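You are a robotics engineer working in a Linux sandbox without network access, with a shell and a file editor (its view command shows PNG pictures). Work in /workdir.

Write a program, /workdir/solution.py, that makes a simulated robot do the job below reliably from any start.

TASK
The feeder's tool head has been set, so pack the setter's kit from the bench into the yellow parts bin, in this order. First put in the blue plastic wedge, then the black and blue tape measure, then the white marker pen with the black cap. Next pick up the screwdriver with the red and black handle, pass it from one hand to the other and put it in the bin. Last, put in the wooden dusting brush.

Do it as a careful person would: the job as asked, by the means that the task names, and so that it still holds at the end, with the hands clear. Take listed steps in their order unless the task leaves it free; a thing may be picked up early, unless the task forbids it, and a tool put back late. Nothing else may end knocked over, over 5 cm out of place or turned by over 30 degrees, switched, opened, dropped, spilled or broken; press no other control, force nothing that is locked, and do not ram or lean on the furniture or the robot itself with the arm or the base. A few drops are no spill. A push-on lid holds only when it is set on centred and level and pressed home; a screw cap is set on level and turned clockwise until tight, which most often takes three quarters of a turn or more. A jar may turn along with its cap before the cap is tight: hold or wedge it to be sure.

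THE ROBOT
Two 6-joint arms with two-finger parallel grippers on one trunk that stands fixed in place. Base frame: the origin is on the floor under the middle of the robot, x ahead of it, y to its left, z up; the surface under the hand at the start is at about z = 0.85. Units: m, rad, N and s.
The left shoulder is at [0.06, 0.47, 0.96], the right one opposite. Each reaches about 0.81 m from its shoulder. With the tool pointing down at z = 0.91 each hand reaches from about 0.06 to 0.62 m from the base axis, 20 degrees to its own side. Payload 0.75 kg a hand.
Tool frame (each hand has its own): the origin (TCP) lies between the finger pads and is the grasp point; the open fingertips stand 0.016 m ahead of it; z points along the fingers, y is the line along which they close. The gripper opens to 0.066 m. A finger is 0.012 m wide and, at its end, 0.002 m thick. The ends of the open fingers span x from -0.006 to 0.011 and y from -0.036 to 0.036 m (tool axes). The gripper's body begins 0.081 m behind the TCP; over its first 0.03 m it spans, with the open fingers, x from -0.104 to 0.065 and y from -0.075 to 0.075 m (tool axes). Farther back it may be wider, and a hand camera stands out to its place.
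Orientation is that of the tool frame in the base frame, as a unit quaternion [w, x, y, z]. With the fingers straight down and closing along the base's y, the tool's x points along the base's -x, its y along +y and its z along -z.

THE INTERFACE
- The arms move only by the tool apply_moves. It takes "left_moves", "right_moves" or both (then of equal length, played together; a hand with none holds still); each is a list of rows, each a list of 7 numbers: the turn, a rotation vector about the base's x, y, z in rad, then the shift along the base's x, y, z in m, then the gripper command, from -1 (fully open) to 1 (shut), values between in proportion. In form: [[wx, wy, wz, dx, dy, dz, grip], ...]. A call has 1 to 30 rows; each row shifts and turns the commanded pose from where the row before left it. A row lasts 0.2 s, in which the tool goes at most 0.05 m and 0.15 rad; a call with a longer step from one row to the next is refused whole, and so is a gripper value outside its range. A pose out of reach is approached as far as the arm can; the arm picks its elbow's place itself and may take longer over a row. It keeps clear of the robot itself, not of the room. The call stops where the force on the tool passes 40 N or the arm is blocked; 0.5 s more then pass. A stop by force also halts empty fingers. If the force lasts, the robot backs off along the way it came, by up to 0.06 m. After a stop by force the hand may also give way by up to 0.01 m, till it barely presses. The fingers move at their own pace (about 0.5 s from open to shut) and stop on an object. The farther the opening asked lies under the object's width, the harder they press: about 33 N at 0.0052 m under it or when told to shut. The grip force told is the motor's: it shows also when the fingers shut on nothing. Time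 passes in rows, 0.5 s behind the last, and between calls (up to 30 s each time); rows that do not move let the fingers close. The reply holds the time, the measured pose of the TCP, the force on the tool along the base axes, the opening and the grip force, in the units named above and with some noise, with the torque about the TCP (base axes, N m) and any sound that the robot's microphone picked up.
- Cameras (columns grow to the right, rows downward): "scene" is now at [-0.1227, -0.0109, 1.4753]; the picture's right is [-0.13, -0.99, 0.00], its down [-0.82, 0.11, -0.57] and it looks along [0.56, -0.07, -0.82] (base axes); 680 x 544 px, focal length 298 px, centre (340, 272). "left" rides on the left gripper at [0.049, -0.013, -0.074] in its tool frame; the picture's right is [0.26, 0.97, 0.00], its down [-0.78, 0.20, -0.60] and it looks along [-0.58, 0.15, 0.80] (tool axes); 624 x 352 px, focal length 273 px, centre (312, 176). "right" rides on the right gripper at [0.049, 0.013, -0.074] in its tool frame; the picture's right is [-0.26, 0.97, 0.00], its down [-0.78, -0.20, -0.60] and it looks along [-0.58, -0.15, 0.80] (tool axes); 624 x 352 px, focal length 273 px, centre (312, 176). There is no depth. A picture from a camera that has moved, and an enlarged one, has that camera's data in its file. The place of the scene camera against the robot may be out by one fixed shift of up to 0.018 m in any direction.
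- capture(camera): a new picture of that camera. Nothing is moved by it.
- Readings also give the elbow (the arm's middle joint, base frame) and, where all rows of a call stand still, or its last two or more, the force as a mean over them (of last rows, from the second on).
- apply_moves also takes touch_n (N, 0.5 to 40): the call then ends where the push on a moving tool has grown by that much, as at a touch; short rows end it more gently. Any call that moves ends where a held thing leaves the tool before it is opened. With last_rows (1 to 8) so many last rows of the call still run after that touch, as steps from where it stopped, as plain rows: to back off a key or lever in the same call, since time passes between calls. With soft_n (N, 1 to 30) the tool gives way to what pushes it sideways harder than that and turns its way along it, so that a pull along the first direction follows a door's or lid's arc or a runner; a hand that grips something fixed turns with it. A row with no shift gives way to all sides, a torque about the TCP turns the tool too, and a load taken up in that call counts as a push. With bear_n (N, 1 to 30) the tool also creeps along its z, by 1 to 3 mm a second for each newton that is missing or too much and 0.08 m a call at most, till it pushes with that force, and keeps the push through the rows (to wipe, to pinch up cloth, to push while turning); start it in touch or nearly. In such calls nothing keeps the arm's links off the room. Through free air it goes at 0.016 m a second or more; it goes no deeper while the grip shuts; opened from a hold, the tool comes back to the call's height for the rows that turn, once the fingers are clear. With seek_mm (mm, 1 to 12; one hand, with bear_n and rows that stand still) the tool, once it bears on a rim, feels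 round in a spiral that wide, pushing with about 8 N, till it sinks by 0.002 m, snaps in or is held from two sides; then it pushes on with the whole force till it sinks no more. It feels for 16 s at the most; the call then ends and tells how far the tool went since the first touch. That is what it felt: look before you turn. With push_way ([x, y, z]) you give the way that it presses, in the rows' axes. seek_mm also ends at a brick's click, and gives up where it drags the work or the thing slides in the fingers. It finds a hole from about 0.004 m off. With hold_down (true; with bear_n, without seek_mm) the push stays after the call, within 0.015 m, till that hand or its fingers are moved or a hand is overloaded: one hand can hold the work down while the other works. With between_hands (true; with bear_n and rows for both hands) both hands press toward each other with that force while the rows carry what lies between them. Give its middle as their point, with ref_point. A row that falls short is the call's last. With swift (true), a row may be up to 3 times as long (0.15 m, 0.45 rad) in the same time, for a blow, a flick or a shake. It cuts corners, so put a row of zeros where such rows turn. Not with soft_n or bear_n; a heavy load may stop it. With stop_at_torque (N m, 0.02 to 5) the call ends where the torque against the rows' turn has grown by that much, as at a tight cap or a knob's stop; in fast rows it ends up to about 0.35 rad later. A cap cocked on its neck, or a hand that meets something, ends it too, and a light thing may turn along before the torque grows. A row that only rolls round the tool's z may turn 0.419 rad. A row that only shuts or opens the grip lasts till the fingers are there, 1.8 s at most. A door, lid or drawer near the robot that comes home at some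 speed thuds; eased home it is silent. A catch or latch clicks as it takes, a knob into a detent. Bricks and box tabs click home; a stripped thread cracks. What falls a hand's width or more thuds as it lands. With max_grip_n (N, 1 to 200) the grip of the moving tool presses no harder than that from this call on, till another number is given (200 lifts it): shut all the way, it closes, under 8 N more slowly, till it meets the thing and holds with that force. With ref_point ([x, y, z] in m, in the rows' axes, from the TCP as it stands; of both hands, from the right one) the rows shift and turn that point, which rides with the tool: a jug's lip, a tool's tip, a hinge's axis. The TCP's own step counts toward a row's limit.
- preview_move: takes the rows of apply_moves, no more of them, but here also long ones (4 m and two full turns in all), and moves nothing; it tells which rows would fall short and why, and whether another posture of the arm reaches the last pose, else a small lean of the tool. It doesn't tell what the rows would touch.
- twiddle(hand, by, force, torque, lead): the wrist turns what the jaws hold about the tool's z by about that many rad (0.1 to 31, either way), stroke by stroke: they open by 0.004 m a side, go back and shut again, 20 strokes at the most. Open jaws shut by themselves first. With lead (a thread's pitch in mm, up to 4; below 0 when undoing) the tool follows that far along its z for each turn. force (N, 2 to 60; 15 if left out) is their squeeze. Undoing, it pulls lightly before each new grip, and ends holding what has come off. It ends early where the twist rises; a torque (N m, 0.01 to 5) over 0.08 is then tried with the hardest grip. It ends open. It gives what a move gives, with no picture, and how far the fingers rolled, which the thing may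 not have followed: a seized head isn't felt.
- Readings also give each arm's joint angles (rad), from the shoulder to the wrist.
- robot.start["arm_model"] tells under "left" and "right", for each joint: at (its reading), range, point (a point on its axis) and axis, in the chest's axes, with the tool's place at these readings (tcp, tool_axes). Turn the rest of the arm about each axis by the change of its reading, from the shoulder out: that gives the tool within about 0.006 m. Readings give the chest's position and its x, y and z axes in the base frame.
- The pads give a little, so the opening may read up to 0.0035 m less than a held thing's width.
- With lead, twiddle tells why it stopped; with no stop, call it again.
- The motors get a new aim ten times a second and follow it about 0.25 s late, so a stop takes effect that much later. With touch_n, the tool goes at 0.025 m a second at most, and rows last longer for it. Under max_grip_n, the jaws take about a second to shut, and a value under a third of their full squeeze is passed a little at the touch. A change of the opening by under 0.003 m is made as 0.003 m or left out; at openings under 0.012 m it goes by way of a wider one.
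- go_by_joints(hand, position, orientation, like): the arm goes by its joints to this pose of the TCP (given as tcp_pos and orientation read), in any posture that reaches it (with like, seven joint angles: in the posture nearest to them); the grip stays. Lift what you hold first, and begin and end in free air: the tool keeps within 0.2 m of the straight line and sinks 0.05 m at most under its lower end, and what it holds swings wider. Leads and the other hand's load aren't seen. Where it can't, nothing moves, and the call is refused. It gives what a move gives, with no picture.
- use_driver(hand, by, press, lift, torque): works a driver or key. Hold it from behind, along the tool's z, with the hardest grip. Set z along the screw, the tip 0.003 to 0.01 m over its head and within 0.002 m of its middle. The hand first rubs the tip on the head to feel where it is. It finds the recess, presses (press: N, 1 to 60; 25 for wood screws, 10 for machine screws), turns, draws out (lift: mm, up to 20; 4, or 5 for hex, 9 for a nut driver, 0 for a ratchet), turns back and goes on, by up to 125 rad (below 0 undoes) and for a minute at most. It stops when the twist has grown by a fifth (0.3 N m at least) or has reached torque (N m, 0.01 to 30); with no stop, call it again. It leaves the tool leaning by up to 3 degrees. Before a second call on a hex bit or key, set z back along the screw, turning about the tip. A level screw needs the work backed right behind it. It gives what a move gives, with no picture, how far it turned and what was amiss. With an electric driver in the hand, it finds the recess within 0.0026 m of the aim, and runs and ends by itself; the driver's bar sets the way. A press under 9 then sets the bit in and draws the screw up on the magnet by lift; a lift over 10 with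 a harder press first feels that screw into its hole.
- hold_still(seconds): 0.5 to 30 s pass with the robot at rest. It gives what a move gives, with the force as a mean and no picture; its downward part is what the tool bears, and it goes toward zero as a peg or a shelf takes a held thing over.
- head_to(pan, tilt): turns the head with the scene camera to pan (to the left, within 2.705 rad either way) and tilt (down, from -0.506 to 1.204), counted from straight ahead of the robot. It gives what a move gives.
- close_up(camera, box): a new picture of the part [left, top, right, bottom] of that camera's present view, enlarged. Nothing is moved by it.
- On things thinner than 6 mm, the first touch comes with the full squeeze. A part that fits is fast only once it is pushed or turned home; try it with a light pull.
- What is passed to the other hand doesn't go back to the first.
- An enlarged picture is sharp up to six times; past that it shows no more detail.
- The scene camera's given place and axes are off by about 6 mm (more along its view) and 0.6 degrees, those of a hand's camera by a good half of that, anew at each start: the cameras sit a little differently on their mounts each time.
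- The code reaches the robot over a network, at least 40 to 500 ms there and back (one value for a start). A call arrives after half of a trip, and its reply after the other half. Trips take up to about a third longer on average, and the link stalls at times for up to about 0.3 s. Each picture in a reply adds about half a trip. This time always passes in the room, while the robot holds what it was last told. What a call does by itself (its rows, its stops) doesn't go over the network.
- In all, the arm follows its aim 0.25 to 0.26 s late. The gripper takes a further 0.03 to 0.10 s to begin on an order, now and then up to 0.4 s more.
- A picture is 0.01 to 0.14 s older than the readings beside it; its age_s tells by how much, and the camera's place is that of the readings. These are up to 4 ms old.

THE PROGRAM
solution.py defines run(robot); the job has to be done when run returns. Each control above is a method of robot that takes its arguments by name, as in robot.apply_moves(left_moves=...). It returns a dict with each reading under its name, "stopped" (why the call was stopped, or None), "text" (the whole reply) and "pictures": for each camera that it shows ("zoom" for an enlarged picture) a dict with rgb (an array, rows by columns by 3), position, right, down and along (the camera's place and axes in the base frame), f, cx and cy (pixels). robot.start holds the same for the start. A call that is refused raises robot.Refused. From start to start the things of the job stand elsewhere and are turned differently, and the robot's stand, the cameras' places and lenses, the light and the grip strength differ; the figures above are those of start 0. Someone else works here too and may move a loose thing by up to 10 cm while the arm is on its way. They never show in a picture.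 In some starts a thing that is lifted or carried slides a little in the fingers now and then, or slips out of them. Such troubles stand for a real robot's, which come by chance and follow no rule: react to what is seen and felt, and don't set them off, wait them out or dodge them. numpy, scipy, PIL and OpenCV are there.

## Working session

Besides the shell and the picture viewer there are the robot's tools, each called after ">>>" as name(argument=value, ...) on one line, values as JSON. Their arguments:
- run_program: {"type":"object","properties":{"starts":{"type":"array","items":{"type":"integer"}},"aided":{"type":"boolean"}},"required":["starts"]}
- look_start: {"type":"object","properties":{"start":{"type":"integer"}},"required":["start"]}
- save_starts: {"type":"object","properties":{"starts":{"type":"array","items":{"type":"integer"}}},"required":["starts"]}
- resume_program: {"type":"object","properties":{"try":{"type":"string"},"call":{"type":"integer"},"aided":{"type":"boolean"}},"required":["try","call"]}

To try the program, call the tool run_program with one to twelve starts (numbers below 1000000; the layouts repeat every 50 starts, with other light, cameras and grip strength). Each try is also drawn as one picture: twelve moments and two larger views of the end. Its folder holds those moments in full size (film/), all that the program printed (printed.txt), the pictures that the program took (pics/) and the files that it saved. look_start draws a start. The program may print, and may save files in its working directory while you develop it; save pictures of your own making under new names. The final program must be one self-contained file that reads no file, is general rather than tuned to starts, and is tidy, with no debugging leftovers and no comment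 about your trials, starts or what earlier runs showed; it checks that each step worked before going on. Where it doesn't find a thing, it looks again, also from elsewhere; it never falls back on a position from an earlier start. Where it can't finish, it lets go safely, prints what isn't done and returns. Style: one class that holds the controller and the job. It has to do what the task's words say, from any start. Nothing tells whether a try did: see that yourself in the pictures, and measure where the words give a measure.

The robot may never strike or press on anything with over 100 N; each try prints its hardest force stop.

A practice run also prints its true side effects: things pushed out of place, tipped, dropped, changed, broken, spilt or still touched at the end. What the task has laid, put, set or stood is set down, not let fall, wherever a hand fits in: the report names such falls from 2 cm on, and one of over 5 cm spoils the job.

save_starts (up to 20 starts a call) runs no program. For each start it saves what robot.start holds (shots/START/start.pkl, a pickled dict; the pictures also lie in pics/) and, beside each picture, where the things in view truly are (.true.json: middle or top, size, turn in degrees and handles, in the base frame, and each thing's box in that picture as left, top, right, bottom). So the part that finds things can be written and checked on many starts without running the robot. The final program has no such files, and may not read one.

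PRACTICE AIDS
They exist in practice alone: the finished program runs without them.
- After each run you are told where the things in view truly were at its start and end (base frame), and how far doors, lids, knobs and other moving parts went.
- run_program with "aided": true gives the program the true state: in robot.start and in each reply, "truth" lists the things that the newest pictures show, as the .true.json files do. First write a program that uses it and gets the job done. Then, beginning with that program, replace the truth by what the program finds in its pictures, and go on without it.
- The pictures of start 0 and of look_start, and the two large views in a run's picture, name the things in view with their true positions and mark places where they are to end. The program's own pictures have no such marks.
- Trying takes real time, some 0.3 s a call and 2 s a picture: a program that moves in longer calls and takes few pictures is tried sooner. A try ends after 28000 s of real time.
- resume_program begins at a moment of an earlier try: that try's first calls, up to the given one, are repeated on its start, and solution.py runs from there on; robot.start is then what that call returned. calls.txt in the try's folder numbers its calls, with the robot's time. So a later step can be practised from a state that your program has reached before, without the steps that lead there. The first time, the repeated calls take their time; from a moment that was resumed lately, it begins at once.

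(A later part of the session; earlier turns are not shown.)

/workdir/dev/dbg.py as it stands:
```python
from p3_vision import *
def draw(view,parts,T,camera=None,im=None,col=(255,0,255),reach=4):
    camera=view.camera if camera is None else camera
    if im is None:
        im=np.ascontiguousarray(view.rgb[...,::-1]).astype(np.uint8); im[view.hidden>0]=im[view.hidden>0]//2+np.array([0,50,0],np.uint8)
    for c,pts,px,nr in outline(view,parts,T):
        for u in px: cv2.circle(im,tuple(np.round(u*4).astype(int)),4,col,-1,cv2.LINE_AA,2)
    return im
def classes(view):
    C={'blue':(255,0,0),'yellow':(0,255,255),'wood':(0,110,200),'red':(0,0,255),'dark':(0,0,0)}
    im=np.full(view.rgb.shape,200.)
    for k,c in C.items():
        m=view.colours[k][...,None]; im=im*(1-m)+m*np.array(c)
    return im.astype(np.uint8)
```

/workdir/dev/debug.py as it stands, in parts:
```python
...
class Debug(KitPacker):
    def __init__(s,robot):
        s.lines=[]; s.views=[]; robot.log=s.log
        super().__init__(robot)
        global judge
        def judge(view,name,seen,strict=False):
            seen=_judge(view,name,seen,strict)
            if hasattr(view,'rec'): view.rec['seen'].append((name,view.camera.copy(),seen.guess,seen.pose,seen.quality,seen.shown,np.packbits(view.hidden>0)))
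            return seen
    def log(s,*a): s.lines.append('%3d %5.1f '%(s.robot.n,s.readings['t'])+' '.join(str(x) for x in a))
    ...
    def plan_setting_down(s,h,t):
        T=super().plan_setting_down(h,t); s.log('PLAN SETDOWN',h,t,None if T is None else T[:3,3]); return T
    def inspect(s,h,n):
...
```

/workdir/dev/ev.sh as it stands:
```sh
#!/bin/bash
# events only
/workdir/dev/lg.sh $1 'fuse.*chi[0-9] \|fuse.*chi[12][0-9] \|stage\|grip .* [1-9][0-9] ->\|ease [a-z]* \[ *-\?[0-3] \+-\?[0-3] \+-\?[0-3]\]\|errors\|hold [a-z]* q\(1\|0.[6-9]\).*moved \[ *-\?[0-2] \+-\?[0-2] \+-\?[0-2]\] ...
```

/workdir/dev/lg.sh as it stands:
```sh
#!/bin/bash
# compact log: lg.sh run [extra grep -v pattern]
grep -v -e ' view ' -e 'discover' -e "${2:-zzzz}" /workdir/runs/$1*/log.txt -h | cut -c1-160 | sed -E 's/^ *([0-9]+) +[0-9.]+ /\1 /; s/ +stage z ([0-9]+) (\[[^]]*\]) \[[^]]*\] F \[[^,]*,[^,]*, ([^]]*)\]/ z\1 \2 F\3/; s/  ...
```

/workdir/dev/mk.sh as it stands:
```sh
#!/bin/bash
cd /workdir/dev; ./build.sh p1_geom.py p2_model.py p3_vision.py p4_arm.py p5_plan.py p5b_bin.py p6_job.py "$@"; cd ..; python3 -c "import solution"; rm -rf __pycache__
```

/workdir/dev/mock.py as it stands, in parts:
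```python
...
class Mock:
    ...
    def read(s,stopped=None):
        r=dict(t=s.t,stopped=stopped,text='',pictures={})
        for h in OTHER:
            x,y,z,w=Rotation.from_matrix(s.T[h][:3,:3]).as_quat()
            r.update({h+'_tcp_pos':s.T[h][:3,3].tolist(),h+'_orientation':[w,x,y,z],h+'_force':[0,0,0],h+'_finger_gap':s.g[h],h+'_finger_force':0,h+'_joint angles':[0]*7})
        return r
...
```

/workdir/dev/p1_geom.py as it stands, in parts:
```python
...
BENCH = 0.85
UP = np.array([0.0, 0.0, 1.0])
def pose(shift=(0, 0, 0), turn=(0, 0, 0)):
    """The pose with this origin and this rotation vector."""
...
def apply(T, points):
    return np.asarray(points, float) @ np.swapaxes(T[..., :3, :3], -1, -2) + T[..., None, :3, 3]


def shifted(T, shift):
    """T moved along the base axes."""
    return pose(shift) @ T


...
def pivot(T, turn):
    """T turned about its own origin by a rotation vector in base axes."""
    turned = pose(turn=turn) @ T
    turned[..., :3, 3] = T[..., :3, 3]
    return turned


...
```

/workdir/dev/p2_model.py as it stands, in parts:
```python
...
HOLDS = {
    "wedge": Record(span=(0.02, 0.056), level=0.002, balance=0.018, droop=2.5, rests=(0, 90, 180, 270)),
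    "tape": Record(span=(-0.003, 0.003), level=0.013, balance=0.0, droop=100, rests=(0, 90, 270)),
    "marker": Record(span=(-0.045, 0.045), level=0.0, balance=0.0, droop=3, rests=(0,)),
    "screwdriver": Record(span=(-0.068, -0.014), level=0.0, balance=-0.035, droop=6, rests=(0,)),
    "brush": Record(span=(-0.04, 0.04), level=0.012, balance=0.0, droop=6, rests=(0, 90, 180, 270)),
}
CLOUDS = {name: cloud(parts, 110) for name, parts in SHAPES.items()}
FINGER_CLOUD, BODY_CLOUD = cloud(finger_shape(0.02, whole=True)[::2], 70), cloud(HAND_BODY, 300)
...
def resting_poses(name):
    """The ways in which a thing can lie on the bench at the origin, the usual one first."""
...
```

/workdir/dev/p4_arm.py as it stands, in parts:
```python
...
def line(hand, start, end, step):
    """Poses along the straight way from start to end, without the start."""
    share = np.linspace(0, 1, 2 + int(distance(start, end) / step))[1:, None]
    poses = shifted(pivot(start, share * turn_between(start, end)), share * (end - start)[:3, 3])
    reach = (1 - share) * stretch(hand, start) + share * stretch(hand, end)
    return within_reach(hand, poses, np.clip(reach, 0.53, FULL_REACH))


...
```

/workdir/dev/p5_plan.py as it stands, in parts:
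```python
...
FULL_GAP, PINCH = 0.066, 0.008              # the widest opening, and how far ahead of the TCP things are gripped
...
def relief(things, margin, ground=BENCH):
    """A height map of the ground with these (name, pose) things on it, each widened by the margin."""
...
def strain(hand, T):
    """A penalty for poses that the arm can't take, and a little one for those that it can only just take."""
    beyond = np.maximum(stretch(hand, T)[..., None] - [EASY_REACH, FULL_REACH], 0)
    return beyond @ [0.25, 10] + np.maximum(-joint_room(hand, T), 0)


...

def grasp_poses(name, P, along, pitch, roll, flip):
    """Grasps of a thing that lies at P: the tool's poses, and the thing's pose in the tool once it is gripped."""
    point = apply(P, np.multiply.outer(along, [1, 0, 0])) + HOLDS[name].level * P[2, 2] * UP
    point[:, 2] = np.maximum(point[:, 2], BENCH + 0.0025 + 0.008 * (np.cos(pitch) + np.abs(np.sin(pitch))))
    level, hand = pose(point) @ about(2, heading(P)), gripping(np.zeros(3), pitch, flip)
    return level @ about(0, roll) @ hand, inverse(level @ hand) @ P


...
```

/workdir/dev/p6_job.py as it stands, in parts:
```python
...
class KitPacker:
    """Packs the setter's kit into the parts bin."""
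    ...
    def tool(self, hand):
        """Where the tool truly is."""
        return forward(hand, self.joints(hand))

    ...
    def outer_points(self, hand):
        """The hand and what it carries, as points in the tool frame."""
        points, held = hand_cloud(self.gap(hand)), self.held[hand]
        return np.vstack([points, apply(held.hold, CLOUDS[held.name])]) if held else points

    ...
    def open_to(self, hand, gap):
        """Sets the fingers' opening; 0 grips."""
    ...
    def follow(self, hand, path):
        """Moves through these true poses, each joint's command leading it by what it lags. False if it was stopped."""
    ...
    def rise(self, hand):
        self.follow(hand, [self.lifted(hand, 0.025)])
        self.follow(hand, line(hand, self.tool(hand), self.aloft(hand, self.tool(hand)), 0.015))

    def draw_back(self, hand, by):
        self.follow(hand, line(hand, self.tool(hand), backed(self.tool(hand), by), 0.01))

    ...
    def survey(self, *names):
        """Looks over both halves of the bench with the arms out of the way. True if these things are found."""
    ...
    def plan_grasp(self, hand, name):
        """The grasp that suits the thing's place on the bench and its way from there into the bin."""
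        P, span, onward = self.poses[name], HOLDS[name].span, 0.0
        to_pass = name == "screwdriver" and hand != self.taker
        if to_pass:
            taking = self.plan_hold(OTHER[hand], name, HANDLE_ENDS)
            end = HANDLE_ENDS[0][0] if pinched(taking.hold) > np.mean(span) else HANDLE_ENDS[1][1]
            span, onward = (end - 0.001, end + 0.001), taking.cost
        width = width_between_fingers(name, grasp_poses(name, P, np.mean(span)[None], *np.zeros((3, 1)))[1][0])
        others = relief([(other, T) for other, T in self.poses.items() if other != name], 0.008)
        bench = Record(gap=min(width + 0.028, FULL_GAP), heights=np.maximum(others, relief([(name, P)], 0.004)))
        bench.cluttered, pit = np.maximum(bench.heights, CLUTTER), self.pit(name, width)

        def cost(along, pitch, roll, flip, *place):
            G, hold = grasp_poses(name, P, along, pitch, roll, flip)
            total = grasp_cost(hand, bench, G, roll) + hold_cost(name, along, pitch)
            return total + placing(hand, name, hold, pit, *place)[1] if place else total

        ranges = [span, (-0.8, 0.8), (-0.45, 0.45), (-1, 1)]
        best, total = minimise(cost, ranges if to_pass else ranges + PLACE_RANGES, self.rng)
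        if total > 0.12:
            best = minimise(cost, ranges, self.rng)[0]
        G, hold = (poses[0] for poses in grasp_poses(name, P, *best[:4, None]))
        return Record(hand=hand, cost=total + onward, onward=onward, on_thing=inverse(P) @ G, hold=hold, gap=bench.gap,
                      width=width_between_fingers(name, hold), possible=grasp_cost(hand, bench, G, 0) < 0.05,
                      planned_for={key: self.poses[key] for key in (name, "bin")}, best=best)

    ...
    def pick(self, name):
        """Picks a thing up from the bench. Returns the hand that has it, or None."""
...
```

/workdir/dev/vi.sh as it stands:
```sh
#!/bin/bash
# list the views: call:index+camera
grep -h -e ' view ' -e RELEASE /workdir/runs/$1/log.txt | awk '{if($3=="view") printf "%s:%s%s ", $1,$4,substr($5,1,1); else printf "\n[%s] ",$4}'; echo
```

```bash
cd /workdir; for k in 5 12 13 9 16 17 18 19; do echo "== $k"; grep -h -e INSPECT -e RELEASE -e SETDOWN -e LOST -e 'stop:' -e PICK runs/021_start$k/log.txt | cut -c1-150 | awk '{ $2=""; print }' | sed 's/  */ /g' | grep -v INSPECT | tr '\n' ';' | sed 's/RELEASE/R/g; s/lowest/lo/g; s/middle/mid/g; s/balance [0-9-]*//g; s/PLAN SETDOWN/SD/g'; echo; grep -h INSPECT runs/021_start$k/log.txt | sed 's/.*INSPECT \([a-z]*\) \([A-Za-z]*\).*| fell \([0-9-]*\).*/\1 \2 \3/' | tr '\n' ';'; echo; done
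```

```text
== 5
8 PICK wedge;56 R wedge lo 3 mid 29 ;69 PICK tape;86 PICK tape;105 SD right left [ 0.338 -0.044 0.904];113 R tape lo -4 mid 13 ;117 PICK tape;161 R tape lo 2 mid 18 ;173 PICK marker;209 R marker lo 8 mid 17 ;222 PICK screwdriver;295 R screwdriver lo 6 mid 14 ;308 PICK brush;324 stop: stopped in row 3 (left hand): the held thing left the tool; the commanded pose is now the;325 LOST left;329 PICK brush;367 R brush lo 2 mid 32 ;
wedge True 19;tape True 16;marker True 18;screwdriver True 18;brush True 2;
== 12
8 PICK wedge;22 PICK wedge;27 PICK wedge;68 R wedge lo -6 mid 21 ;81 PICK tape;99 PICK tape;141 R tape lo 2 mid 25 ;154 PICK marker;192 R marker lo 5 mid 12 ;204 PICK screwdriver;269 R screwdriver lo 21 mid 20 ;282 PICK brush;322 R brush lo 27 mid 32 ;
wedge True 16;tape True 25;marker True 3;screwdriver True 6;brush True 1;
== 13
8 PICK wedge;35 SD left right [0.359 0.039 0.871];43 R wedge lo -3 mid 5 ;47 PICK wedge;96 R wedge lo 1 mid 29 ;108 PICK tape;150 R tape lo 2 mid 21 ;162 PICK marker;180 SD left right [0.346 0.045 0.867];188 R marker lo -2 mid -2 ;192 PICK marker;199 PICK marker;237 R marker lo -2 mid 2 ;249 PICK screwdriver;349 R screwdriver lo 4 mid 56 ;362 PICK brush;381 SD left right [0.35 0. 0.893];390 R brush lo -3 mid 2 ;394 PICK brush;432 R brush lo 14 mid 22 ;
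wedge True -4;tape True 2;marker True 4;screwdriver True 40;brush True 0;
== 9
8 PICK wedge;36 SD left right [0.297 0.03 0.867];45 R wedge lo -3 mid 6 ;49 PICK wedge;98 R wedge lo 2 mid 23 ;111 PICK tape;151 R tape lo 1 mid 18 ;163 PICK marker;181 SD left right [0.295 0.034 0.869];188 R marker lo -5 mid -3 ;192 PICK marker;202 PICK marker;245 R marker lo 5 mid 16 ;258 PICK screwdriver;369 R screwdriver lo 4 mid 49 ;383 PICK brush;401 SD left right [0.299 0.034 0.891];408 R brush lo -3 mid 6 ;412 PICK brush;428 PICK brush;468 R brush lo 19 mid 28 ;
wedge True -4;tape True 18;marker True 15;screwdriver True 38;brush True 3;
== 16
8 PICK wedge;58 R wedge lo 19 mid 36 ;70 PICK tape;120 R tape lo 3 mid 20 ;134 PICK marker;171 R marker lo 4 mid 9 ;183 PICK screwdriver;245 R screwdriver lo -2 mid 10 ;257 PICK brush;279 PICK brush;317 R brush lo 9 mid 24 ;
wedge True 27;tape True 8;marker True 1;screwdriver True 2;brush True 1;
== 17
8 PICK wedge;21 PICK wedge;59 R wedge lo -1 mid 33 ;71 PICK tape;119 R tape lo 2 mid 20 ;132 PICK marker;170 R marker lo 8 mid 37 ;182 PICK screwdriver;247 R screwdriver lo 0 mid 29 ;259 PICK brush;301 R brush lo 30 mid 38 ;
wedge True 25;tape True 3;marker True 36;screwdriver True 9;brush True 27;
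== 18
8 PICK wedge;54 R wedge lo 1 mid 28 ;67 PICK tape;117 R tape lo 2 mid 21 ;129 PICK marker;135 PICK marker;175 R marker lo 30 mid 35 ;188 PICK screwdriver;251 R screwdriver lo 1 mid 23 ;264 PICK brush;305 SD left right [0.345 0.023 0.891];313 R brush lo -3 mid 2 ;317 PICK brush;360 R brush lo 5 mid 19 ;
wedge True 19;tape True 4;marker True 32;screwdriver True 20;brush True 7;
== 19
8 PICK wedge;21 PICK wedge;60 R wedge lo 3 mid 25 ;73 PICK tape;86 PICK tape;105 SD right left [ 0.338 -0.05 0.903];114 R tape lo -4 mid 13 ;118 PICK tape;128 PICK tape;172 R tape lo 3 mid 21 ;184 PICK marker;220 R marker lo 1 mid 10 ;232 PICK screwdriver;297 R screwdriver lo 7 mid 15 ;310 PICK brush;347 R brush lo 6 mid 21 ;
wedge True 17;tape True 4;marker True 10;screwdriver True 4;brush True 2;
```

View /workdir/runs/021_start13/film.png

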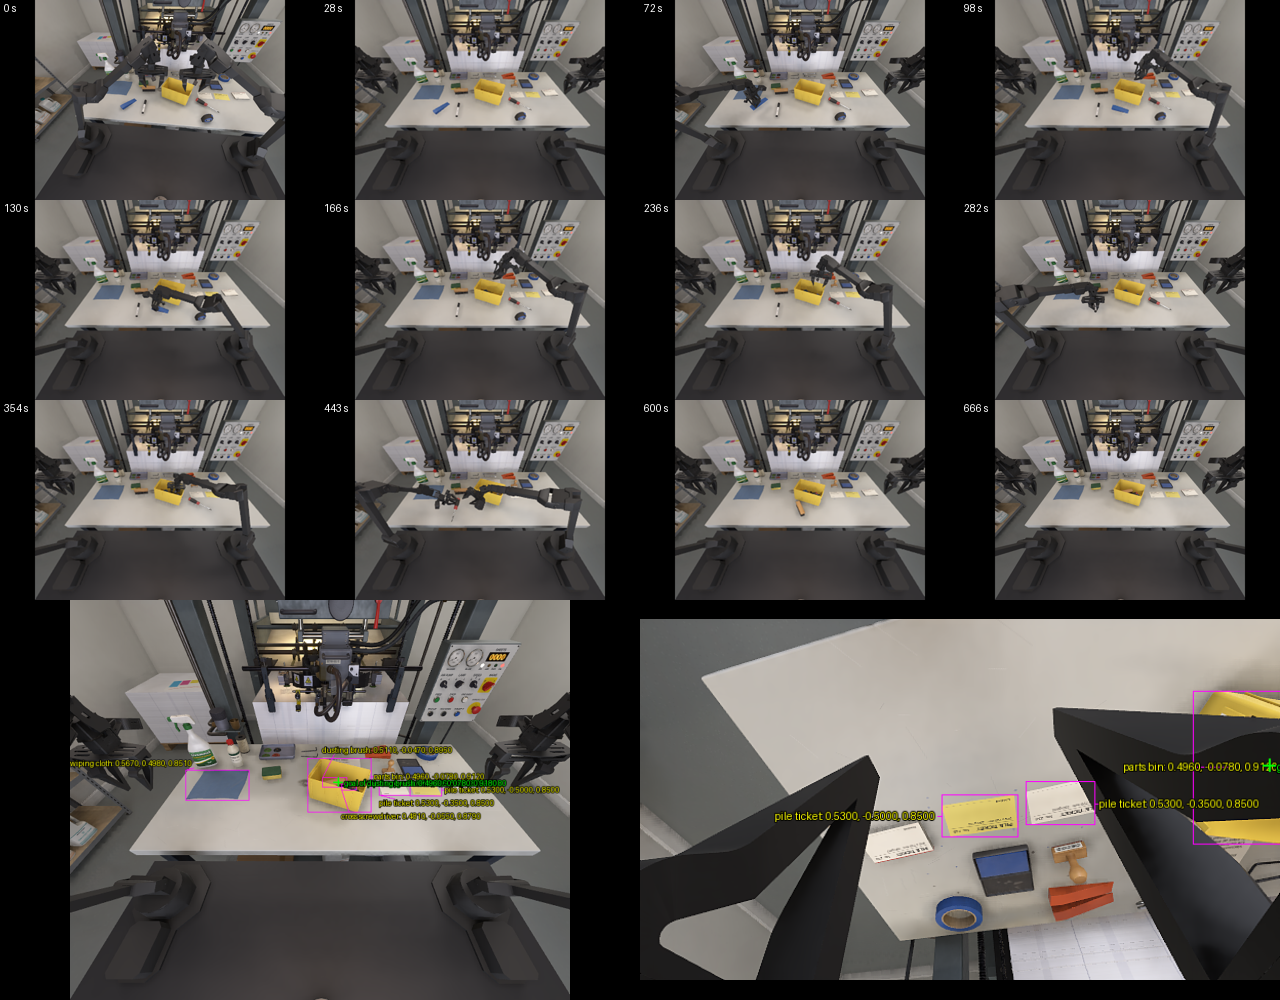

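```bash
cd /workdir; dev/ev.sh 021_start13 '' 130 | awk '$1>=249 && $1<=362' | head -90
```

```text
249 INSPECT marker True wed[0 -4 1] tap[1 -5 1] mar[1 -2 -1] | fell 4 tilt 18
249 PICK screwdriver
249 PLAN grasp right screwdriver c91 True [-15] [0. 0.] [] []
268 PLAN pass c9 [0.36 0.185 0.92 ] [-183.3 1.7 -49.9 113.3] giver at -16 taker at -73
287 offer q0.14 [-1 3 0] [-0. -1. -0.1]
291 hold screwdriver q0.13 moved [8 0 0] [0. 1.7 -0. ] gap 33.3 ERR [5 4 1] yaw 3 slope -2/47
291 PLAN place left c84 fall 48 [-10 23] [-129.9 37.7 34. ] z 963 tilt 44.0
295 PLAN place left c88 fall 50 [-10 25] [-130. 38.6 33.2] z 964 tilt 44.1
316 ease left [-2 -1 6] [-0.2 -1.1 -0.6] F [10.3, -12.7, -5.1]
317 hold screwdriver q0.48 moved [0 0 0] [0.1 -1.3 0.7] gap 32.6 ERR [2 -2 -3] yaw -5 slope -39/77
321 PLAN place left c100 fall 54 [-28 29] [114.3 42.2 -26.4] z 971 tilt 43.5
325 PLAN place left c100 fall 54 [-29 28] [113.7 42.1 -26.1] z 970 tilt 43.3
349 RELEASE screwdriver lowest 4 middle 56 balance 80
362 INSPECT screwdriver True wed[4 -7 1] tap[4 -6 2] mar[3 -4 0] scr[7 -7 -4] | fell 40 tilt 60
362 PICK brush
362 PLAN grasp left brush c123 True [1] [7.7 0. ] [] []
```

```bash
cd /workdir; dev/ev.sh 021_start9 '' 130 | awk '$1>=258 && $1<=383' | grep -v ' view ' | head -70
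```

```text
258 INSPECT marker True wed[-1 1 0] tap[0 0 1] mar[2 2 0] | fell 15 tilt 18
258 PICK screwdriver
258 PLAN grasp right screwdriver c85 True [-15] [-0. 0.] [] []
278 PLAN pass c15 [0.362 -0.195 0.997] [-14.2 -5.8 29. 280.7] giver at -16 taker at -79
281 hold screwdriver q0.58 moved [1 0 0] [0. -0.1 0. ] gap 26.3 ERR [1 0 0] yaw 0 slope 6/31
293 offer q0.72 [0 -1 -9] [-0.1 -0.3 0.5]
297 PLAN place left c60 fall 40 [12 -5] [-62.5 32.4 -39.5] z 958 tilt 39.0
300 PLAN place left c59 fall 40 [13 -4] [-61.9 32. -38.8] z 957 tilt 38.4
319 ease left [-1 3 8] [-0.4 -0.1 0.7] F [5.2, -6.1, -6.9]
324 PLAN place left c73 fall 44 [8 -25] [-64.5 35. -43.8] z 964 tilt 43.0
327 PLAN place left c69 fall 43 [18 -30] [-57.9 34.1 -42.6] z 962 tilt 41.8
345 ease left [-1 0 9] [-0.6 -0.1 0.8] F [1.4, -2.0, -7.5]
350 PLAN place left c84 fall 48 [28 7] [-67.6 36.6 -34.3] z 971 tilt 35.7
353 PLAN place left c85 fall 49 [28 12] [-67.6 34.9 -33.7] z 970 tilt 34.7
369 RELEASE screwdriver lowest 4 middle 49 balance 69
383 INSPECT screwdriver True wed[1 1 0] tap[2 2 0] mar[2 4 0] scr[4 -1 -4] | fell 38 tilt 69
383 PICK brush
383 PLAN grasp left brush c90 True [39] [19.1 -0. ] [8 -43] [146.5 -43. 47.8]
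```

```bash
cd /workdir; cat dev/x1.py | head -40; cat dev/build.sh; cat dev/sv.py | head -50; grep -h -B3 LOST runs/0[12]*_start*/log.txt | grep -c LOST; for f in runs/0[12]*_start*/log.txt; do awk -v f=$f '/PICK/{n=$4} /LOST/{print f,n}' $f; done
```

```text
from p6_job import *
#---8<---
def run(robot):
    r=robot.start; print([l for l in r['text'].splitlines() if 'stop' in l],r['right_force'])
    k=KitPacker.__new__(KitPacker); k.robot=robot; k.readings=r; k.errors=np.zeros(18); k.commands={}; k.gaps={'right':0,'left':.066}; k.held=dict(left=None,right=None)
    def show(t): r=k.readings; print(t,np.round(r['right_tcp_pos'],3),r['right_force'],round(stretch('right',k.reported('right')),3),(r['stopped'] or '')[:20])
    k.reset_command('right'); show('reset'); now=k.tool('right')
    for T in line('right',now,within_reach('right',shifted(now,.1*UP)),.015): k.follow('right',[T]); show('up')
    k.follow('right',line('right',k.tool('right'),shifted(now,.01*UP),.015)); show('down')
    k.follow('right',line('right',k.tool('right'),within_reach('right',shifted(now,.1*UP)),.015)); show('up at once')
    k.follow('right',line('right',k.tool('right'),shifted(now,.01*UP),.015)); show('down')
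    k.draw_back('right',.03); show('back'); k.rise('right'); show('rise')
#!/bin/bash
# usage: build.sh file...   (dev import headers up to the #---8<--- mark are dropped)
for f in "$@"; do if grep -q '^#---8<---' $f; then sed '1,/^#---8<---/d' $f; else cat $f; fi; done > /workdir/solution.py
"""sv.py run idx[,idx..] [cols] [width] [c] -> tmp/a.png ; draws best sighting per name"""
import sys,pickle,glob
from dbg import *
def load_view(r):
    p=dict(r['pic']); p['rgb']=cv2.imdecode(p['rgb'],1)[...,::-1]
    v=make_view(p,list(r.get('whites',[]))); v.camera=r['camera']; h,w=v.blind.shape
    v.blind=np.unpackbits(r['blind'])[:h*w].reshape(h,w); v.hidden=v.blind.copy(); v.raw=p['rgb']
    return v
def views(run):
    V=pickle.load(open(glob.glob('/workdir/runs/%s*/log.pkl'%run)[0],'rb')); W={}
    for r in V:
        w=W.setdefault(r['source'],[]); r['whites']=list(w)
        if len(w)<12: w.append(bench_colour(cv2.GaussianBlur(cv2.imdecode(r['pic']['rgb'],1)[...,::-1].astype(np.float32),(0,0),.7)))
    return V
if __name__=='__main__':
    V=views(sys.argv[1]); idx=[int(i) for i in sys.argv[2].split(',')]
    cols=int(sys.argv[3]) if len(sys.argv)>3 else 2; W=int(sys.argv[4]) if len(sys.argv)>4 else 624
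    opt=sys.argv[5] if len(sys.argv)>5 else ''
    ims=[]
    for i in idx:
        r=V[i]; v=load_view(r)
        im=classes(v) if 'c' in opt else np.ascontiguousarray(v.raw[...,::-1])
        if 'b' in opt: im=np.clip(255*(im/255.)**0.6,0,255).astype(np.uint8)
        best={}
        for s in r['seen']:
            if s[0] not in best or s[4]>best[s[0]][4]: best[s[0]]=s
        txt='%d %s '%(i,r['tag'])
        for n,s in best.items():
            if s[5]<0.1 or 'n' in opt: continue
            v.camera=s[1]; im=draw(v,SHAPES[n],s[3],im=im,col=(255,0,255) if s[4]>.58 else (0,0,255))
            if 'g' in opt: im=draw(v,SHAPES[n],s[2],im=im,col=(0,255,0))
            txt+='%s%.2f '%(n[:3],s[4])
        if 'h' in opt:
            cs,_=cv2.findContours(v.blind,cv2.RETR_LIST,cv2.CHAIN_APPROX_NONE); cv2.drawContours(im,cs,-1,(0,200,0),1)
        im=cv2.resize(im,(W,round(im.shape[0]*W/im.shape[1])),interpolation=cv2.INTER_AREA)
        cv2.putText(im,txt,(3,14),0,.45,(0,255,255),1); ims.append(im)
    rows=[]
    for k in range(0,len(ims),cols):
        row=ims[k:k+cols]; h=max(i.shape[0] for i in row)
        row=[np.pad(i,((0,h-i.shape[0]),(0,0),(0,0))) for i in row]; row+=[row[0]*0]*(cols-len(row)); rows.append(np.hstack(row))
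    cv2.imwrite('/workdir/tmp/a.png',np.vstack(rows))
3
runs/016_start2/log.txt wedge
runs/018_start12/log.txt screwdriver
runs/021_start5/log.txt brush
```

```bash
cd /workdir/dev; cat p3_vision.py
```

```text
from p2_model import *
#---8<---


# ---------------------------------------------------------------- pictures

TILE = 0.16


def camera_pose(picture):
    axes = np.stack([picture[key] for key in ("right", "down", "along")], 1)
    return pose(picture["position"], Rotation.from_matrix(axes).as_rotvec())


def make_view(picture, whites):
    """A picture with its camera, a soft mask for each colour of the kit, and masks for what is out of sight.

    whites gathers the bench's colour in this camera's pictures, for those that show little of the bench.
    """
    rgb = cv2.GaussianBlur(np.asarray(picture["rgb"], np.float32), (0, 0), 0.7)
    whites.append(bench_colour(rgb))
    white = np.median(whites, axis=0)
    white *= np.clip(whites[-1].sum() / white.sum(), 0.85, 1.15)
    return Record(camera=camera_pose(picture), f=picture["f"], centre=np.array([picture["cx"], picture["cy"]]) - 0.5,
                  rgb=rgb, white=white, colours=colour_masks(rgb, white),
                  blind=np.zeros(rgb.shape[:2], np.uint8), hidden=np.zeros(rgb.shape[:2], np.uint8))


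def bench_colour(rgb):
    """The colour of the grey bench top, which serves as the picture's white."""
    pixels = rgb[::4, ::4].reshape(-1, 3) + 1
    level = pixels.mean(1)
    grey = (np.ptp(pixels, axis=1) < 0.3 * pixels.max(1)) & (level > 0.55 * np.percentile(level, 90))
    if grey.mean() < 0.02:
        return np.full(3, max(np.percentile(pixels.max(1), 90), 60.0))
    white = np.median(pixels[grey], axis=0)
    unclipped = grey & (pixels.max(1) < 250)
    if unclipped.mean() > 0.02:
        white = white.mean() * np.median(pixels[unclipped] / level[unclipped, None], axis=0)
    return white


def ramp(x, start, end):
    return np.clip((x - start) / (end - start), 0, 1)


def colour_masks(rgb, white):
    r, g, b = np.moveaxis((rgb + 6) / (white + 6), -1, 0).astype(np.float32)
    warm, sunny, level = np.log(r / g), np.log(g / b), np.maximum(np.maximum(r, g), b)
    lit = ramp(level, 0.15, 0.28)
    masks = {
        "blue": ramp(-warm - sunny, 0.2, 0.45) * lit,
        "yellow": ramp(sunny - warm, 0.3, 0.5) * ramp(warm, -0.15, -0.05) * lit,
        "wood": ramp(warm, 0.08, 0.17) * ramp(warm, 0.6, 0.45) * ramp(sunny, 0.12, 0.22)
        * ramp(sunny - warm, 0.45, 0.28) * lit,
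        "red": ramp(warm, 0.35, 0.6) * ramp(sunny - warm, 0.0, -0.2) * lit,
    }
    plain = ramp(np.abs(warm) + np.abs(sunny), 0.5, 0.3)
    masks["dark"] = ramp(level, 0.68, 0.45) * np.maximum(plain, 1 - lit)
    label = cv2.morphologyEx(masks["blue"], cv2.MORPH_CLOSE, np.ones((19, 19)))
    masks["case"] = np.max([ramp(level, 0.68, 0.45) * ramp(sunny, 0.5, 0.3) * ramp(warm, 0.5, 0.3), 1 - lit, label], 0)
    masks["white"] = ramp(level, 0.55, 0.8) * plain
    masks["steel"] = plain
    return masks


def project(view, points):
    local = apply(inverse(view.camera), points)
    return view.centre + view.f * local[..., :2] / np.maximum(local[..., 2:], 0.005)


def before_lens(view, T, points):
    """The corners of a convex part at the pose T, cut off where it reaches behind the camera."""
    depth = apply(inverse(view.camera) @ T, points)[:, 2] - 0.01
    front, back = depth > 0, depth <= 0
    share = (depth[front, None] / (depth[front, None] - depth[back]))[..., None]
    return np.vstack([points[front], (points[front, None] * (1 - share) + points[back] * share).reshape(-1, 3)])


def sample(image, pixels, outside=0):
    """The image's values at these (column, row) places; pixels is a grid of them."""
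    return cv2.remap(image, pixels.astype(np.float32), None, cv2.INTER_LINEAR, borderValue=outside)


def paint(mask, pixels, value=1):
    """Fills the convex hull of these pixels."""
    hull = cv2.convexHull(np.round(np.clip(pixels, -8000, 8000) * 8).astype(np.int32))
    cv2.fillConvexPoly(mask, hull, value, shift=3)


def inside(polygon, pixels):
    """Which pixels lie in the convex polygon, whose corners are in OpenCV's order."""
    side = np.roll(polygon, -1, 0) - polygon
    offset = pixels[:, None] - polygon
    return np.all(side[:, 0] * offset[..., 1] - side[:, 1] * offset[..., 0] >= 0, axis=1)


def outline(view, parts, T):
    """The visible outline of each part: (colour, points in the thing's frame, pixels, outward normals)."""
    hulls = []
    for colour, vertices in parts:
        vertices = before_lens(view, T, vertices)
        if len(vertices) > 3:
            pixels = project(view, apply(T, vertices))
            order = cv2.convexHull(pixels.astype(np.float32), returnPoints=False)[:, 0]
            depth = np.linalg.norm(apply(T, vertices).mean(0) - view.camera[:3, 3])
            hulls.append((colour, vertices[order], pixels[order], depth))
    height, width = view.hidden.shape
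    for colour, vertices, polygon, depth in hulls:
        if colour in ("white", "steel") or len(vertices) < 3:
            continue
        side = np.roll(polygon, -1, 0) - polygon
        length = np.linalg.norm(side, axis=1)
        ends = np.cumsum(length)
        along = np.linspace(0, ends[-1], int(np.clip(ends[-1] / 5, 12, 1500)), endpoint=False)
        edge = np.searchsorted(ends, along, side="right")
        share = 1 - (ends[edge] - along) / np.maximum(length[edge], 1e-9)
        far = apply(inverse(view.camera) @ T, vertices)[:, 2]
        share = share * far[edge] / (share * far[edge] + (1 - share) * np.roll(far, -1)[edge])
        points = vertices[edge] + share[:, None] * (np.roll(vertices, -1, 0) - vertices)[edge]
        pixels = project(view, apply(T, points))
        normals = unit(side[edge, ::-1] * [1, -1])
        seen = np.all((pixels > 3) & (pixels < [width - 4, height - 4]), axis=1)
        for other_colour, _, other, other_depth in hulls:
            if other is not polygon and (other_colour == colour or other_depth < depth):
                seen &= ~inside(other, pixels + 2 * normals)
        if seen.any():
            yield colour, points[seen], pixels[seen], normals[seen]


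def find_edges(view, colour, pixels, normals, reach):
    """Looks along each normal for where the colour ends: (offset in pixels, found, open to view)."""
    half = 4
    steps = np.arange(-reach - half, reach + half + 1)
    line = pixels[:, None] + steps[:, None] * normals[:, None]
    blocked = sample(view.hidden, line, 1) > 0
    total = np.cumsum(np.pad(sample(view.colours[colour], line), ((0, 0), (1, 0))), axis=1)
    k = np.arange(half, len(steps) - half)
    drop = (total[:, k] - total[:, k - half] - total[:, k + half + 1] + total[:, k + 1]) / half
    shut = np.cumsum(np.pad(blocked, ((0, 0), (1, 0))), axis=1)
    free = shut[:, k + half + 1] == shut[:, k - half]
    best = np.argmax(drop * free * (1 - 0.4 * np.abs(steps[k]) / reach), axis=1)
    rows = np.arange(len(pixels))
    found = (drop * free)[rows, best] > 0.3
    # The edge itself lies where the picture changes fastest.
    fine = steps[k][best][:, None] + np.arange(-3, 3.1, 0.5)
    profile = sample(view.rgb, pixels[:, None] + fine[..., None] * normals[:, None])
    slope = np.einsum("nkc,nc->nk", np.diff(profile, axis=1), unit(profile[:, -1] - profile[:, 0]))
    weight = np.maximum(slope - 0.5 * slope.max(1, keepdims=True), 0) + 1e-9
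    return (weight * (fine[:, :-1] + 0.25)).sum(1) / weight.sum(1), found, free[:, reach]


def fit(view, parts, guess, spread, reaches, frame=None):
    """Lays a shape's outline on the picture's edges, by a shift and a turn about the frame.

    spread is the standard deviation expected of these six numbers; reaches tells how many pixels far the edges are
    sought, round by round. Returns the pose, the share of the visible outline that matched, and what the edges
    alone say of the six numbers (reading, with its covariance).
    """
    frame = pose(guess[:3, 3]) if frame is None else frame
    spread, x = np.asarray(spread, float), np.zeros(6)
    grain = max(1.0, 0.0005 * view.f / np.linalg.norm(guess[:3, 3] - view.camera[:3, 3]))

    def placed(x):
        return frame @ pose((x * spread)[..., :3], (x * spread)[..., 3:]) @ inverse(frame) @ guess

    for reach in reaches:
        marks = [(points, pixels, normals, *find_edges(view, colour, pixels, normals, reach))
                 for colour, points, pixels, normals in outline(view, parts, placed(x))]
        if sum(mark[4].sum() for mark in marks) < 8:
            return Record(guess=guess, pose=guess, matched=0.0)
        points, pixels, normals, offset, found, free = (np.concatenate(column) for column in zip(*marks))
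        moved = project(view, apply(placed(x + 1e-3 * np.eye(6)), points[found])) - pixels[found]
        jacobian, error, step = (moved * normals[found]).sum(-1).T / 1e-3, -offset[found], np.zeros(6)
        for scale in (reach, reach / 2, reach / 3, reach / 4):
            weight = 1 / (1 + ((error + jacobian @ step) / max(scale, grain)) ** 2) ** 2 / (2 * grain + reach / 4) ** 2
            information = jacobian.T @ (weight[:, None] * jacobian) + np.eye(6)
            step = -np.linalg.solve(information, jacobian.T @ (weight * error) + x)
        x = x + step
    matched = (np.abs(error + jacobian @ step) < 2.2 * grain).sum() / (free | found).sum()
    doubt = np.linalg.inv(information - 0.99 * np.eye(6))
    return Record(guess=guess, pose=placed(x), matched=matched, reading=spread * (doubt @ information @ x),
                  covariance=doubt * np.outer(spread, spread))


def draw_shape(parts, T, eye, to_pixels, size):
    """For each colour of a shape, the mask of where it shows from this eye point."""
    colours, canvas = sorted({colour for colour, _ in parts}), np.zeros(size, np.uint8)
    placed = [(colour, apply(T, points)) for colour, points in parts]
    for colour, points in sorted(placed, key=lambda part: -np.linalg.norm(part[1].mean(0) - eye)):
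        paint(canvas, to_pixels(points), 1 + colours.index(colour))
    return {colour: (canvas == 1 + index).astype(np.uint8) for index, colour in enumerate(colours)}


def judge(view, name, sighting, strict=False):
    """Adds to a sighting how much of the thing is open to view, and how well that part agrees with the picture.

    A strict judge also wants to see both the black and the blue of the tape measure's case.
    """
    height, width = view.hidden.shape
    parts = [(colour, before_lens(view, sighting.pose, points)) for colour, points in SHAPES[name]]
    masks = draw_shape([part for part in parts if len(part[1])], sighting.pose, view.camera[:3, 3],
                       lambda points: project(view, points), (height, width))
    areas = [(view.colours[colour][(mask > 0) & (view.hidden == 0)], colour) for colour, mask in masks.items()]
    fills = [values.mean() for values, colour in areas if len(values) > 30 and colour != "steel"]
    if strict and "case" in masks and fills:
        area = (masks["case"] > 0) & (view.hidden == 0)
        fills += [15 * view.colours["blue"][area].mean(), 1.5 * view.colours["dark"][area].mean()]
    sighting.shown = (sample(view.hidden, project(view, apply(sighting.pose, CLOUDS[name]))[None], 1) == 0).mean()
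    sighting.quality = sighting.matched * ramp(min(fills, default=0.0), 0.1, 0.5)
    return sighting


def likely_poses(view, name, rest, places):
    """Slides drawings of a thing over the picture, laid flat on the bench, in tiles around these places.

    Returns (score, pose) for the best spot of each tile and heading.
    """
    parts, eye, level = SHAPES[name], view.camera[:3, 3], rest[2, 3]
    cell = 0.006 if name == "bin" else 0.003
    half, slack = 40, round(TILE / 2 / cell) + 2
    steps = cell * np.arange(-half - slack, half + slack + 1)
    results = []
    for place in places:
        middle = np.array([place[0], place[1], level])
        pixels = project(view, middle + np.stack(np.meshgrid(steps, steps, [0.0]), -1)[:, :, 0])
        visible = sample(view.hidden, pixels, 1) == 0
        evidence = {colour: (sample(view.colours[colour], pixels) - 0.5) * visible for colour, _ in parts}
        if (evidence[parts[0][0]][half // 2:-half // 2, half // 2:-half // 2] > 0).sum() < 8:
            continue

        def to_cells(points):
            flat = eye + (points - eye) * (eye[2] - level) / np.maximum(eye[2] - points[:, 2:], 0.01)
            return (flat - middle)[:, :2] / cell + half

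        for yaw in np.radians(np.arange(0, 360, 10)):
            T = pose([place[0], place[1], 0], yaw * UP) @ rest
            score = best = 0.0
            for colour, mask in draw_shape(parts, T, eye, to_cells, (2 * half + 1,) * 2).items():
                if colour != "steel":
                    around = mask if colour == "white" else cv2.dilate(mask, np.ones((7, 7), np.uint8))
                    kernel = (2.0 * mask - around).astype(np.float32) * (0.3 if colour == "white" else 1)
                    score = score + cv2.matchTemplate(evidence[colour], kernel, cv2.TM_CCORR)
                    best += np.abs(kernel).sum() / 2
            _, top, _, spot = cv2.minMaxLoc(score)
            results.append((top / best, shifted(T, [(spot[0] - slack) * cell, (spot[1] - slack) * cell, 0])))
    return results


def sight(view, name, guess, spread, strict=False):
    """Fits a thing near a guessed pose and judges the fit."""
    pixels_per_metre = view.f / np.linalg.norm(guess[:3, 3] - view.camera[:3, 3])
    reaches = np.geomspace(np.clip(pixels_per_metre * 0.012, 8, 30), np.clip(pixels_per_metre * 0.002, 4, 7), 6)
    return judge(view, name, fit(view, SHAPES[name], guess, spread, reaches.round().astype(int)), strict)


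def search(view, name, rests, places, spread, strict=True):
    """The best sighting of a thing that lies in one of these ways near one of these places, or None."""
    candidates = sorted((c for rest in rests for c in likely_poses(view, name, rest, places)), key=lambda c: -c[0])
    tried, best = [], None
    for score, T in candidates:
        if len(tried) == 8 or score < max(0.2, 0.6 * candidates[0][0]):
            break
        if all(distance(T, other) > 0.02 or angle_between(T, other) > 0.4 for other in tried):
            tried.append(T)
            sighting = sight(view, name, T, spread, strict)
            sighting.merit = sighting.quality + score
            if best is None or sighting.merit > best.merit:
                best = sighting
    return best
```

```bash
cd /workdir/dev; python3 - <<'E'
import re
s=open('p5_plan.py').read()
s=s.replace('''def grasp_poses(name, P, along, pitch, roll, flip):
    """Grasps of a thing that lies at P: the tool's poses, and the thing's pose in the tool once it is gripped."""
    point = apply(P, np.multiply.outer(along, [1, 0, 0])) + HOLDS[name].level * P[2, 2] * UP
''','''def grip_line(name, P):
    """The span of x, and the z, at which a thing that lies at P may be gripped."""
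    if abs(P[2, 2]) > 0.5:
        return HOLDS[name].span, HOLDS[name].level
    return TAPE_END if name == "tape" else (HOLDS[name].span, 0.0)


def grasp_poses(name, P, along, pitch, roll, flip):
    """Grasps of a thing that lies at P: the tool's poses, and the thing's pose in the tool once it is gripped."""
    point = apply(P, np.multiply.outer(along, [1, 0, 0]) + grip_line(name, P)[1] * UP)
''')
open('p5_plan.py','w').write(s)
s=open('p2_model.py').read()
s=s.replace('''CLOUDS = {''','''TAPE_END = (-0.032, -0.028), -0.005       # on its side, the tape measure fits between the fingers only here
CLOUDS = {''')
open('p2_model.py','w').write(s)
s=open('p6_job.py').read()
s=s.replace('''        P, span, onward = self.poses[name], HOLDS[name].span, 0.0
''','''        P, span, onward = self.poses[name], grip_line(name, self.poses[name])[0], 0.0
''')
s=s.replace('''        bench = Record(gap=min(width + 0.028, FULL_GAP), heights=np.maximum(others, relief([(name, P)], 0.004)))
''','''        itself = relief([(name, P)], 0.004 if width < 0.05 else 0.002)
        bench = Record(gap=min(width + 0.028, FULL_GAP), heights=np.maximum(others, itself))
''')
open('p6_job.py','w').write(s)
E
cat > x2.py <<'E'
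from debug import *
#---8<---
class Topple(Debug):
    def pack(s,name):
        if name!='tape': return
        hand=None
        while not hand: hand=s.pick('tape')
        P=s.tool(hand)@s.held[hand].hold
        opts=[]
        for sign in (1,-1):
            T=pivot(s.tool(hand),sign*0.9*P[:3,0]); T=shifted(T,(BENCH+0.015-apply(T,s.outer_points(hand))[:,2].min())*UP); opts.append(T)
        T=min(opts,key=lambda T:strain(hand,T))
        s.follow(hand,line(hand,s.tool(hand),T,.01)); s.open_to(hand,FULL_GAP); s.held[hand]=None; s.draw_back(hand,.05); s.rise(hand)
        s.log('TOPPLED'); s.survey(name); s.log('up',s.poses[name][2,:3] if name in s.poses else None)
        super().pack(name)
Debug=Topple
E
sed -i 's/super().__init__(robot)/KitPacker.__init__(s,robot)/' debug.py; ./mk.sh debug.py x2.py
cat > t_flat.py <<'E'
import sys; sys.path.insert(0,'/workdir/dev')
from p6_job import *
np.set_printoptions(precision=3,suppress=True)
k=KitPacker.__new__(KitPacker); k.rng=np.random.default_rng(0); k.packed={}; k.felt=[]; k.reserved=[]; k.taker=None
for yaw in (0,1.5,3,4.5):
  for r in (1,2):
    k.poses={'bin':pose([.45,0,.9125],[0,0,.3]),'tape':pose([.38,-.3,0],[0,0,yaw])@resting_poses('tape')[r]}
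    p=k.plan_grasp('right','tape'); print(yaw,r,round(p.cost,3),p.possible,round(p.width,4),p.best)
E
python3 t_flat.py
```

```text
0 1 0.1 True 0.0619 [-0.028  0.028  0.003 -0.989 -0.029 -0.048  3.3    0.102  0.002]
0 2 0.099 True 0.0619 [-0.028  0.     0.003 -0.524 -0.029 -0.052 -3.3    0.167  0.001]
1.5 1 0.1 True 0.0619 [-0.028  0.017 -0.    -0.617 -0.029 -0.048  3.3    0.129  0.013]
1.5 2 0.1 True 0.0619 [-0.028 -0.01  -0.002 -0.192 -0.027 -0.053 -3.276  0.18  -0.001]
3 1 0.1 True 0.0619 [-0.028  0.022  0.    -0.62  -0.028 -0.047  3.3    0.119  0.001]
3 2 0.1 True 0.0619 [-0.028 -0.008  0.001 -0.419 -0.027 -0.054  3.057  0.183  0.015]
4.5 1 0.1 True 0.0619 [-0.028  0.013  0.    -0.143 -0.029 -0.047  3.3    0.127  0.004]
4.5 2 0.1 True 0.0619 [-0.028 -0.002  0.001 -0.872 -0.028 -0.052 -3.3    0.175 -0.003]
```

>>> run_program(starts=[0,1,2,3], aided=true)

```text
start 0: the program ran to its end; ended at 158 s after 74 calls; force stops 0; side effects: none; picture: runs/022_start0/film.png
truly, at the start (base frame, m): pile wedge middle [0.396, 0.224, 0.861], turned 5.0 degrees; parts bin middle [0.402, -0.069, 0.912], turned 25.0 degrees; tape measure middle [0.366, -0.259, 0.883], turned -43.0 degrees; marker pen middle [0.26, 0.243, 0.859], turned -126.0 degrees; cross screwdriver middle [0.367, -0.378, 0.865], turned 179.0 degrees; dusting brush middle [0.535, 0.206, 0.873], turned -85.0 degrees
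truly, at the end (base frame, m): pile wedge middle [0.396, 0.224, 0.861], turned 5.0 degrees; parts bin middle [0.403, -0.067, 0.912], turned 26.0 degrees; tape measure middle [0.354, -0.24, 0.866], turned -67.0 degrees; marker pen middle [0.26, 0.243, 0.859], turned -126.0 degrees; cross screwdriver middle [0.367, -0.378, 0.865], turned 179.0 degrees; dusting brush middle [0.535, 0.206, 0.873], turned -85.0 degrees; pile ticket middle [0.53, -0.5, 0.85], its own corners [[0.495, -0.435, 0.85], [0.489, -0.562, 0.85], [0.565, -0.566, 0.85], [0.571, -0.439, 0.851]], 100% lying open; pile ticket middle [0.53, -0.35, 0.85], its own corners [[0.49, -0.288, 0.85], [0.494, -0.415, 0.85], [0.57, -0.412, 0.851], [0.566, -0.285, 0.85]], 100% lying open; wiping cloth middle [0.567, 0.498, 0.851], its own corners [[0.461, 0.618, 0.851], [0.464, 0.381, 0.851], [0.665, 0.381, 0.851], [0.662, 0.618, 0.851]], 100% lying open
Stopped: neither hand can get at the tape measure. Not packed: blue wedge, tape measure, marker pen, screwdriver, dusting brush
packed 0 pick 4 lost 0 setdown 0 stop: 0 cpu 31

start 1: the program ran to its end; ended at 229 s after 114 calls; force stops 0; side effects: none; picture: runs/022_start1/film.png
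truly, at the start (base frame, m): pile wedge middle [0.502, 0.203, 0.861], turned 148.0 degrees; parts bin middle [0.372, -0.045, 0.912], turned -114.0 degrees; tape measure middle [0.462, -0.229, 0.883], turned 69.0 degrees; marker pen middle [0.382, 0.424, 0.859], turned -127.0 degrees; cross screwdriver middle [0.383, -0.373, 0.865], turned 23.0 degrees; dusting brush middle [0.51, 0.315, 0.873], turned 161.0 degrees; pile ticket middle [0.53, -0.4, 0.85], its own corners [[0.495, -0.335, 0.85], [0.489, -0.461, 0.85], [0.565, -0.465, 0.85], [0.571, -0.339, 0.851]], 100% lying open; ticket pad middle [0.55, -0.57, 0.855], turned -86.0 degrees; pile ticket middle [0.53, -0.25, 0.85], its own corners [[0.49, -0.188, 0.85], [0.494, -0.315, 0.85], [0.57, -0.312, 0.851], [0.566, -0.185, 0.85]], 100% lying open
truly, at the end (base frame, m): pile wedge middle [0.502, 0.203, 0.861], turned 148.0 degrees; parts bin middle [0.372, -0.045, 0.912], turned -114.0 degrees; tape measure middle [0.462, -0.187, 0.866], turned 127.0 degrees; marker pen middle [0.382, 0.424, 0.859], turned -127.0 degrees; cross screwdriver middle [0.383, -0.373, 0.865], turned 23.0 degrees; dusting brush middle [0.51, 0.315, 0.873], turned 161.0 degrees; pile ticket middle [0.53, -0.4, 0.85], its own corners [[0.495, -0.335, 0.85], [0.489, -0.461, 0.85], [0.565, -0.465, 0.85], [0.571, -0.339, 0.851]], 100% lying open; ticket pad middle [0.55, -0.57, 0.855], turned -86.0 degrees
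Stopped: neither hand can get at the tape measure. Not packed: blue wedge, tape measure, marker pen, screwdriver, dusting brush
packed 0 pick 9 lost 0 setdown 0 stop: 0 cpu 40

start 2: the program ran to its end; ended at 83 s after 44 calls; force stops 0; side effects: none; picture: runs/022_start2/film.png
truly, at the start (base frame, m): pile wedge middle [0.582, 0.199, 0.861], turned -137.0 degrees; parts bin middle [0.48, 0.05, 0.912], turned -90.0 degrees; tape measure middle [0.464, -0.08, 0.883], turned 121.0 degrees; marker pen middle [0.395, 0.377, 0.859], turned 142.0 degrees; cross screwdriver middle [0.474, -0.181, 0.865], turned -175.0 degrees; dusting brush middle [0.579, 0.408, 0.873], turned 7.0 degrees
truly, at the end (base frame, m): pile wedge middle [0.582, 0.199, 0.861], turned -137.0 degrees; parts bin middle [0.48, 0.05, 0.912], turned -90.0 degrees; tape measure middle [0.468, -0.084, 0.866], turned 133.0 degrees; marker pen middle [0.395, 0.377, 0.859], turned 142.0 degrees; cross screwdriver middle [0.474, -0.181, 0.865], turned -175.0 degrees; dusting brush middle [0.579, 0.408, 0.873], turned 7.0 degrees
Stopped: neither hand can get at the tape measure. Not packed: blue wedge, tape measure, marker pen, screwdriver, dusting brush
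packed 0 pick 2 lost 0 setdown 0 stop: 0 cpu 22

start 3: the program ran to its end; ended at 449 s after 252 calls; force stops 0; side effects: none; picture: runs/022_start3/film.png
truly, at the start (base frame, m): pile wedge middle [0.461, 0.193, 0.861], turned 12.0 degrees; parts bin middle [0.562, -0.006, 0.912], turned -107.0 degrees; tape measure middle [0.349, -0.178, 0.883], turned 138.0 degrees; marker pen middle [0.471, 0.29, 0.859], turned -28.0 degrees; cross screwdriver middle [0.5, -0.435, 0.865], turned 83.0 degrees; dusting brush middle [0.633, 0.207, 0.873], turned 79.0 degrees
truly, at the end (base frame, m): pile wedge middle [0.461, 0.193, 0.861], turned 12.0 degrees; parts bin middle [0.565, -0.005, 0.912], turned -107.0 degrees; tape measure middle [0.424, -0.072, 0.866], turned -64.0 degrees; marker pen middle [0.471, 0.29, 0.859], turned -28.0 degrees; cross screwdriver middle [0.5, -0.435, 0.865], turned 83.0 degrees; dusting brush middle [0.633, 0.207, 0.873], turned 79.0 degrees
Stopped: the tape measure keeps getting away. Not packed: blue wedge, tape measure, marker pen, screwdriver, dusting brush
packed 0 pick 15 lost 0 setdown 0 stop: 0 cpu 101
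```

```bash
cd /workdir; for k in 0 1; do echo == $k; dev/ev.sh 022_start$k '' 120 | sed -n '/TOPPLED/,$p' | grep -v ' view ' | head -32; done; dev/vi.sh 022_start1
```

```text
== 0
48 TOPPLED
48 SURVEY tape
51 up [0. -1. -0.]
51 PICK tape
51 PLAN grasp right tape c98 True [-28] [-7.2 -0.2] [27 -59] [-25.5 8.2 -8. ]
71 SURVEY
74 fuse tape q0.93 sh0.98 chi98 REJECT err [11 -8] 26.7
74 PICK tape
74 PLAN grasp right tape c1138 False [-28] [-5.6 25.8] [] []
74 PLAN grasp left tape c1767 False [-32] [-45.8 25.8] [] []
== 1
57 TOPPLED
57 SURVEY tape
60 up [0. 0. 1.]
60 PICK tape
60 PLAN grasp right tape c34 True [2] [5.7 -0.1] [22 -67] [93.9 -1.3 -7.1]
64 fuse tape q0.91 sh1.00 chi362 REJECT err [-22 3] -0.7
64 PICK tape
64 PLAN grasp right tape c105 True [-28] [-17.3 0.4] [28 50] [27.4 14.8 11.3]
70 fuse bin q0.91 sh0.30 chi53 REJECT err [-1 -4] 0.0
81 SURVEY
84 PICK tape
84 PLAN grasp right tape c102 True [-28] [-10.4 0.1] [28 48] [30.2 8. 9. ]
88 fuse tape q0.88 sh0.95 chi68 REJECT err [-12 -26] -28.0
88 PICK tape
88 PLAN grasp right tape c104 True [-28] [-14.5 -0. ] [27 50] [30.5 12.5 11.2]
106 SURVEY
109 fuse tape q0.70 sh0.95 chi77 REJECT err [-5 -31] -29.4
109 PICK tape
109 PLAN grasp right tape c34 True [-2] [-23.3 -0.1] [28 64] [45.9 -0.2 0.1]
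113 fuse tape q0.82 sh0.85 chi322 REJECT err [-24 -6] 1.7
113 PICK tape
113 PLAN grasp right tape c220 False [-29] [27.8 12.8] [] []
6:0s 7:1s 8:2s 11:3r 14:4r 17:5r 20:6s 21:7r 23:8r 27:9s 28:10r 30:11r 33:12r 37:13s 38:14r 40:15r 52:16r 59:17s 60:18s 63:19s 64:20r 67:21s 68:22r 70:23r 83:24s 84:25s 87:26s 88:27r 91:28s 92:29r 94:30r 108:31s 109:32s 112:33s 113:34r 
```

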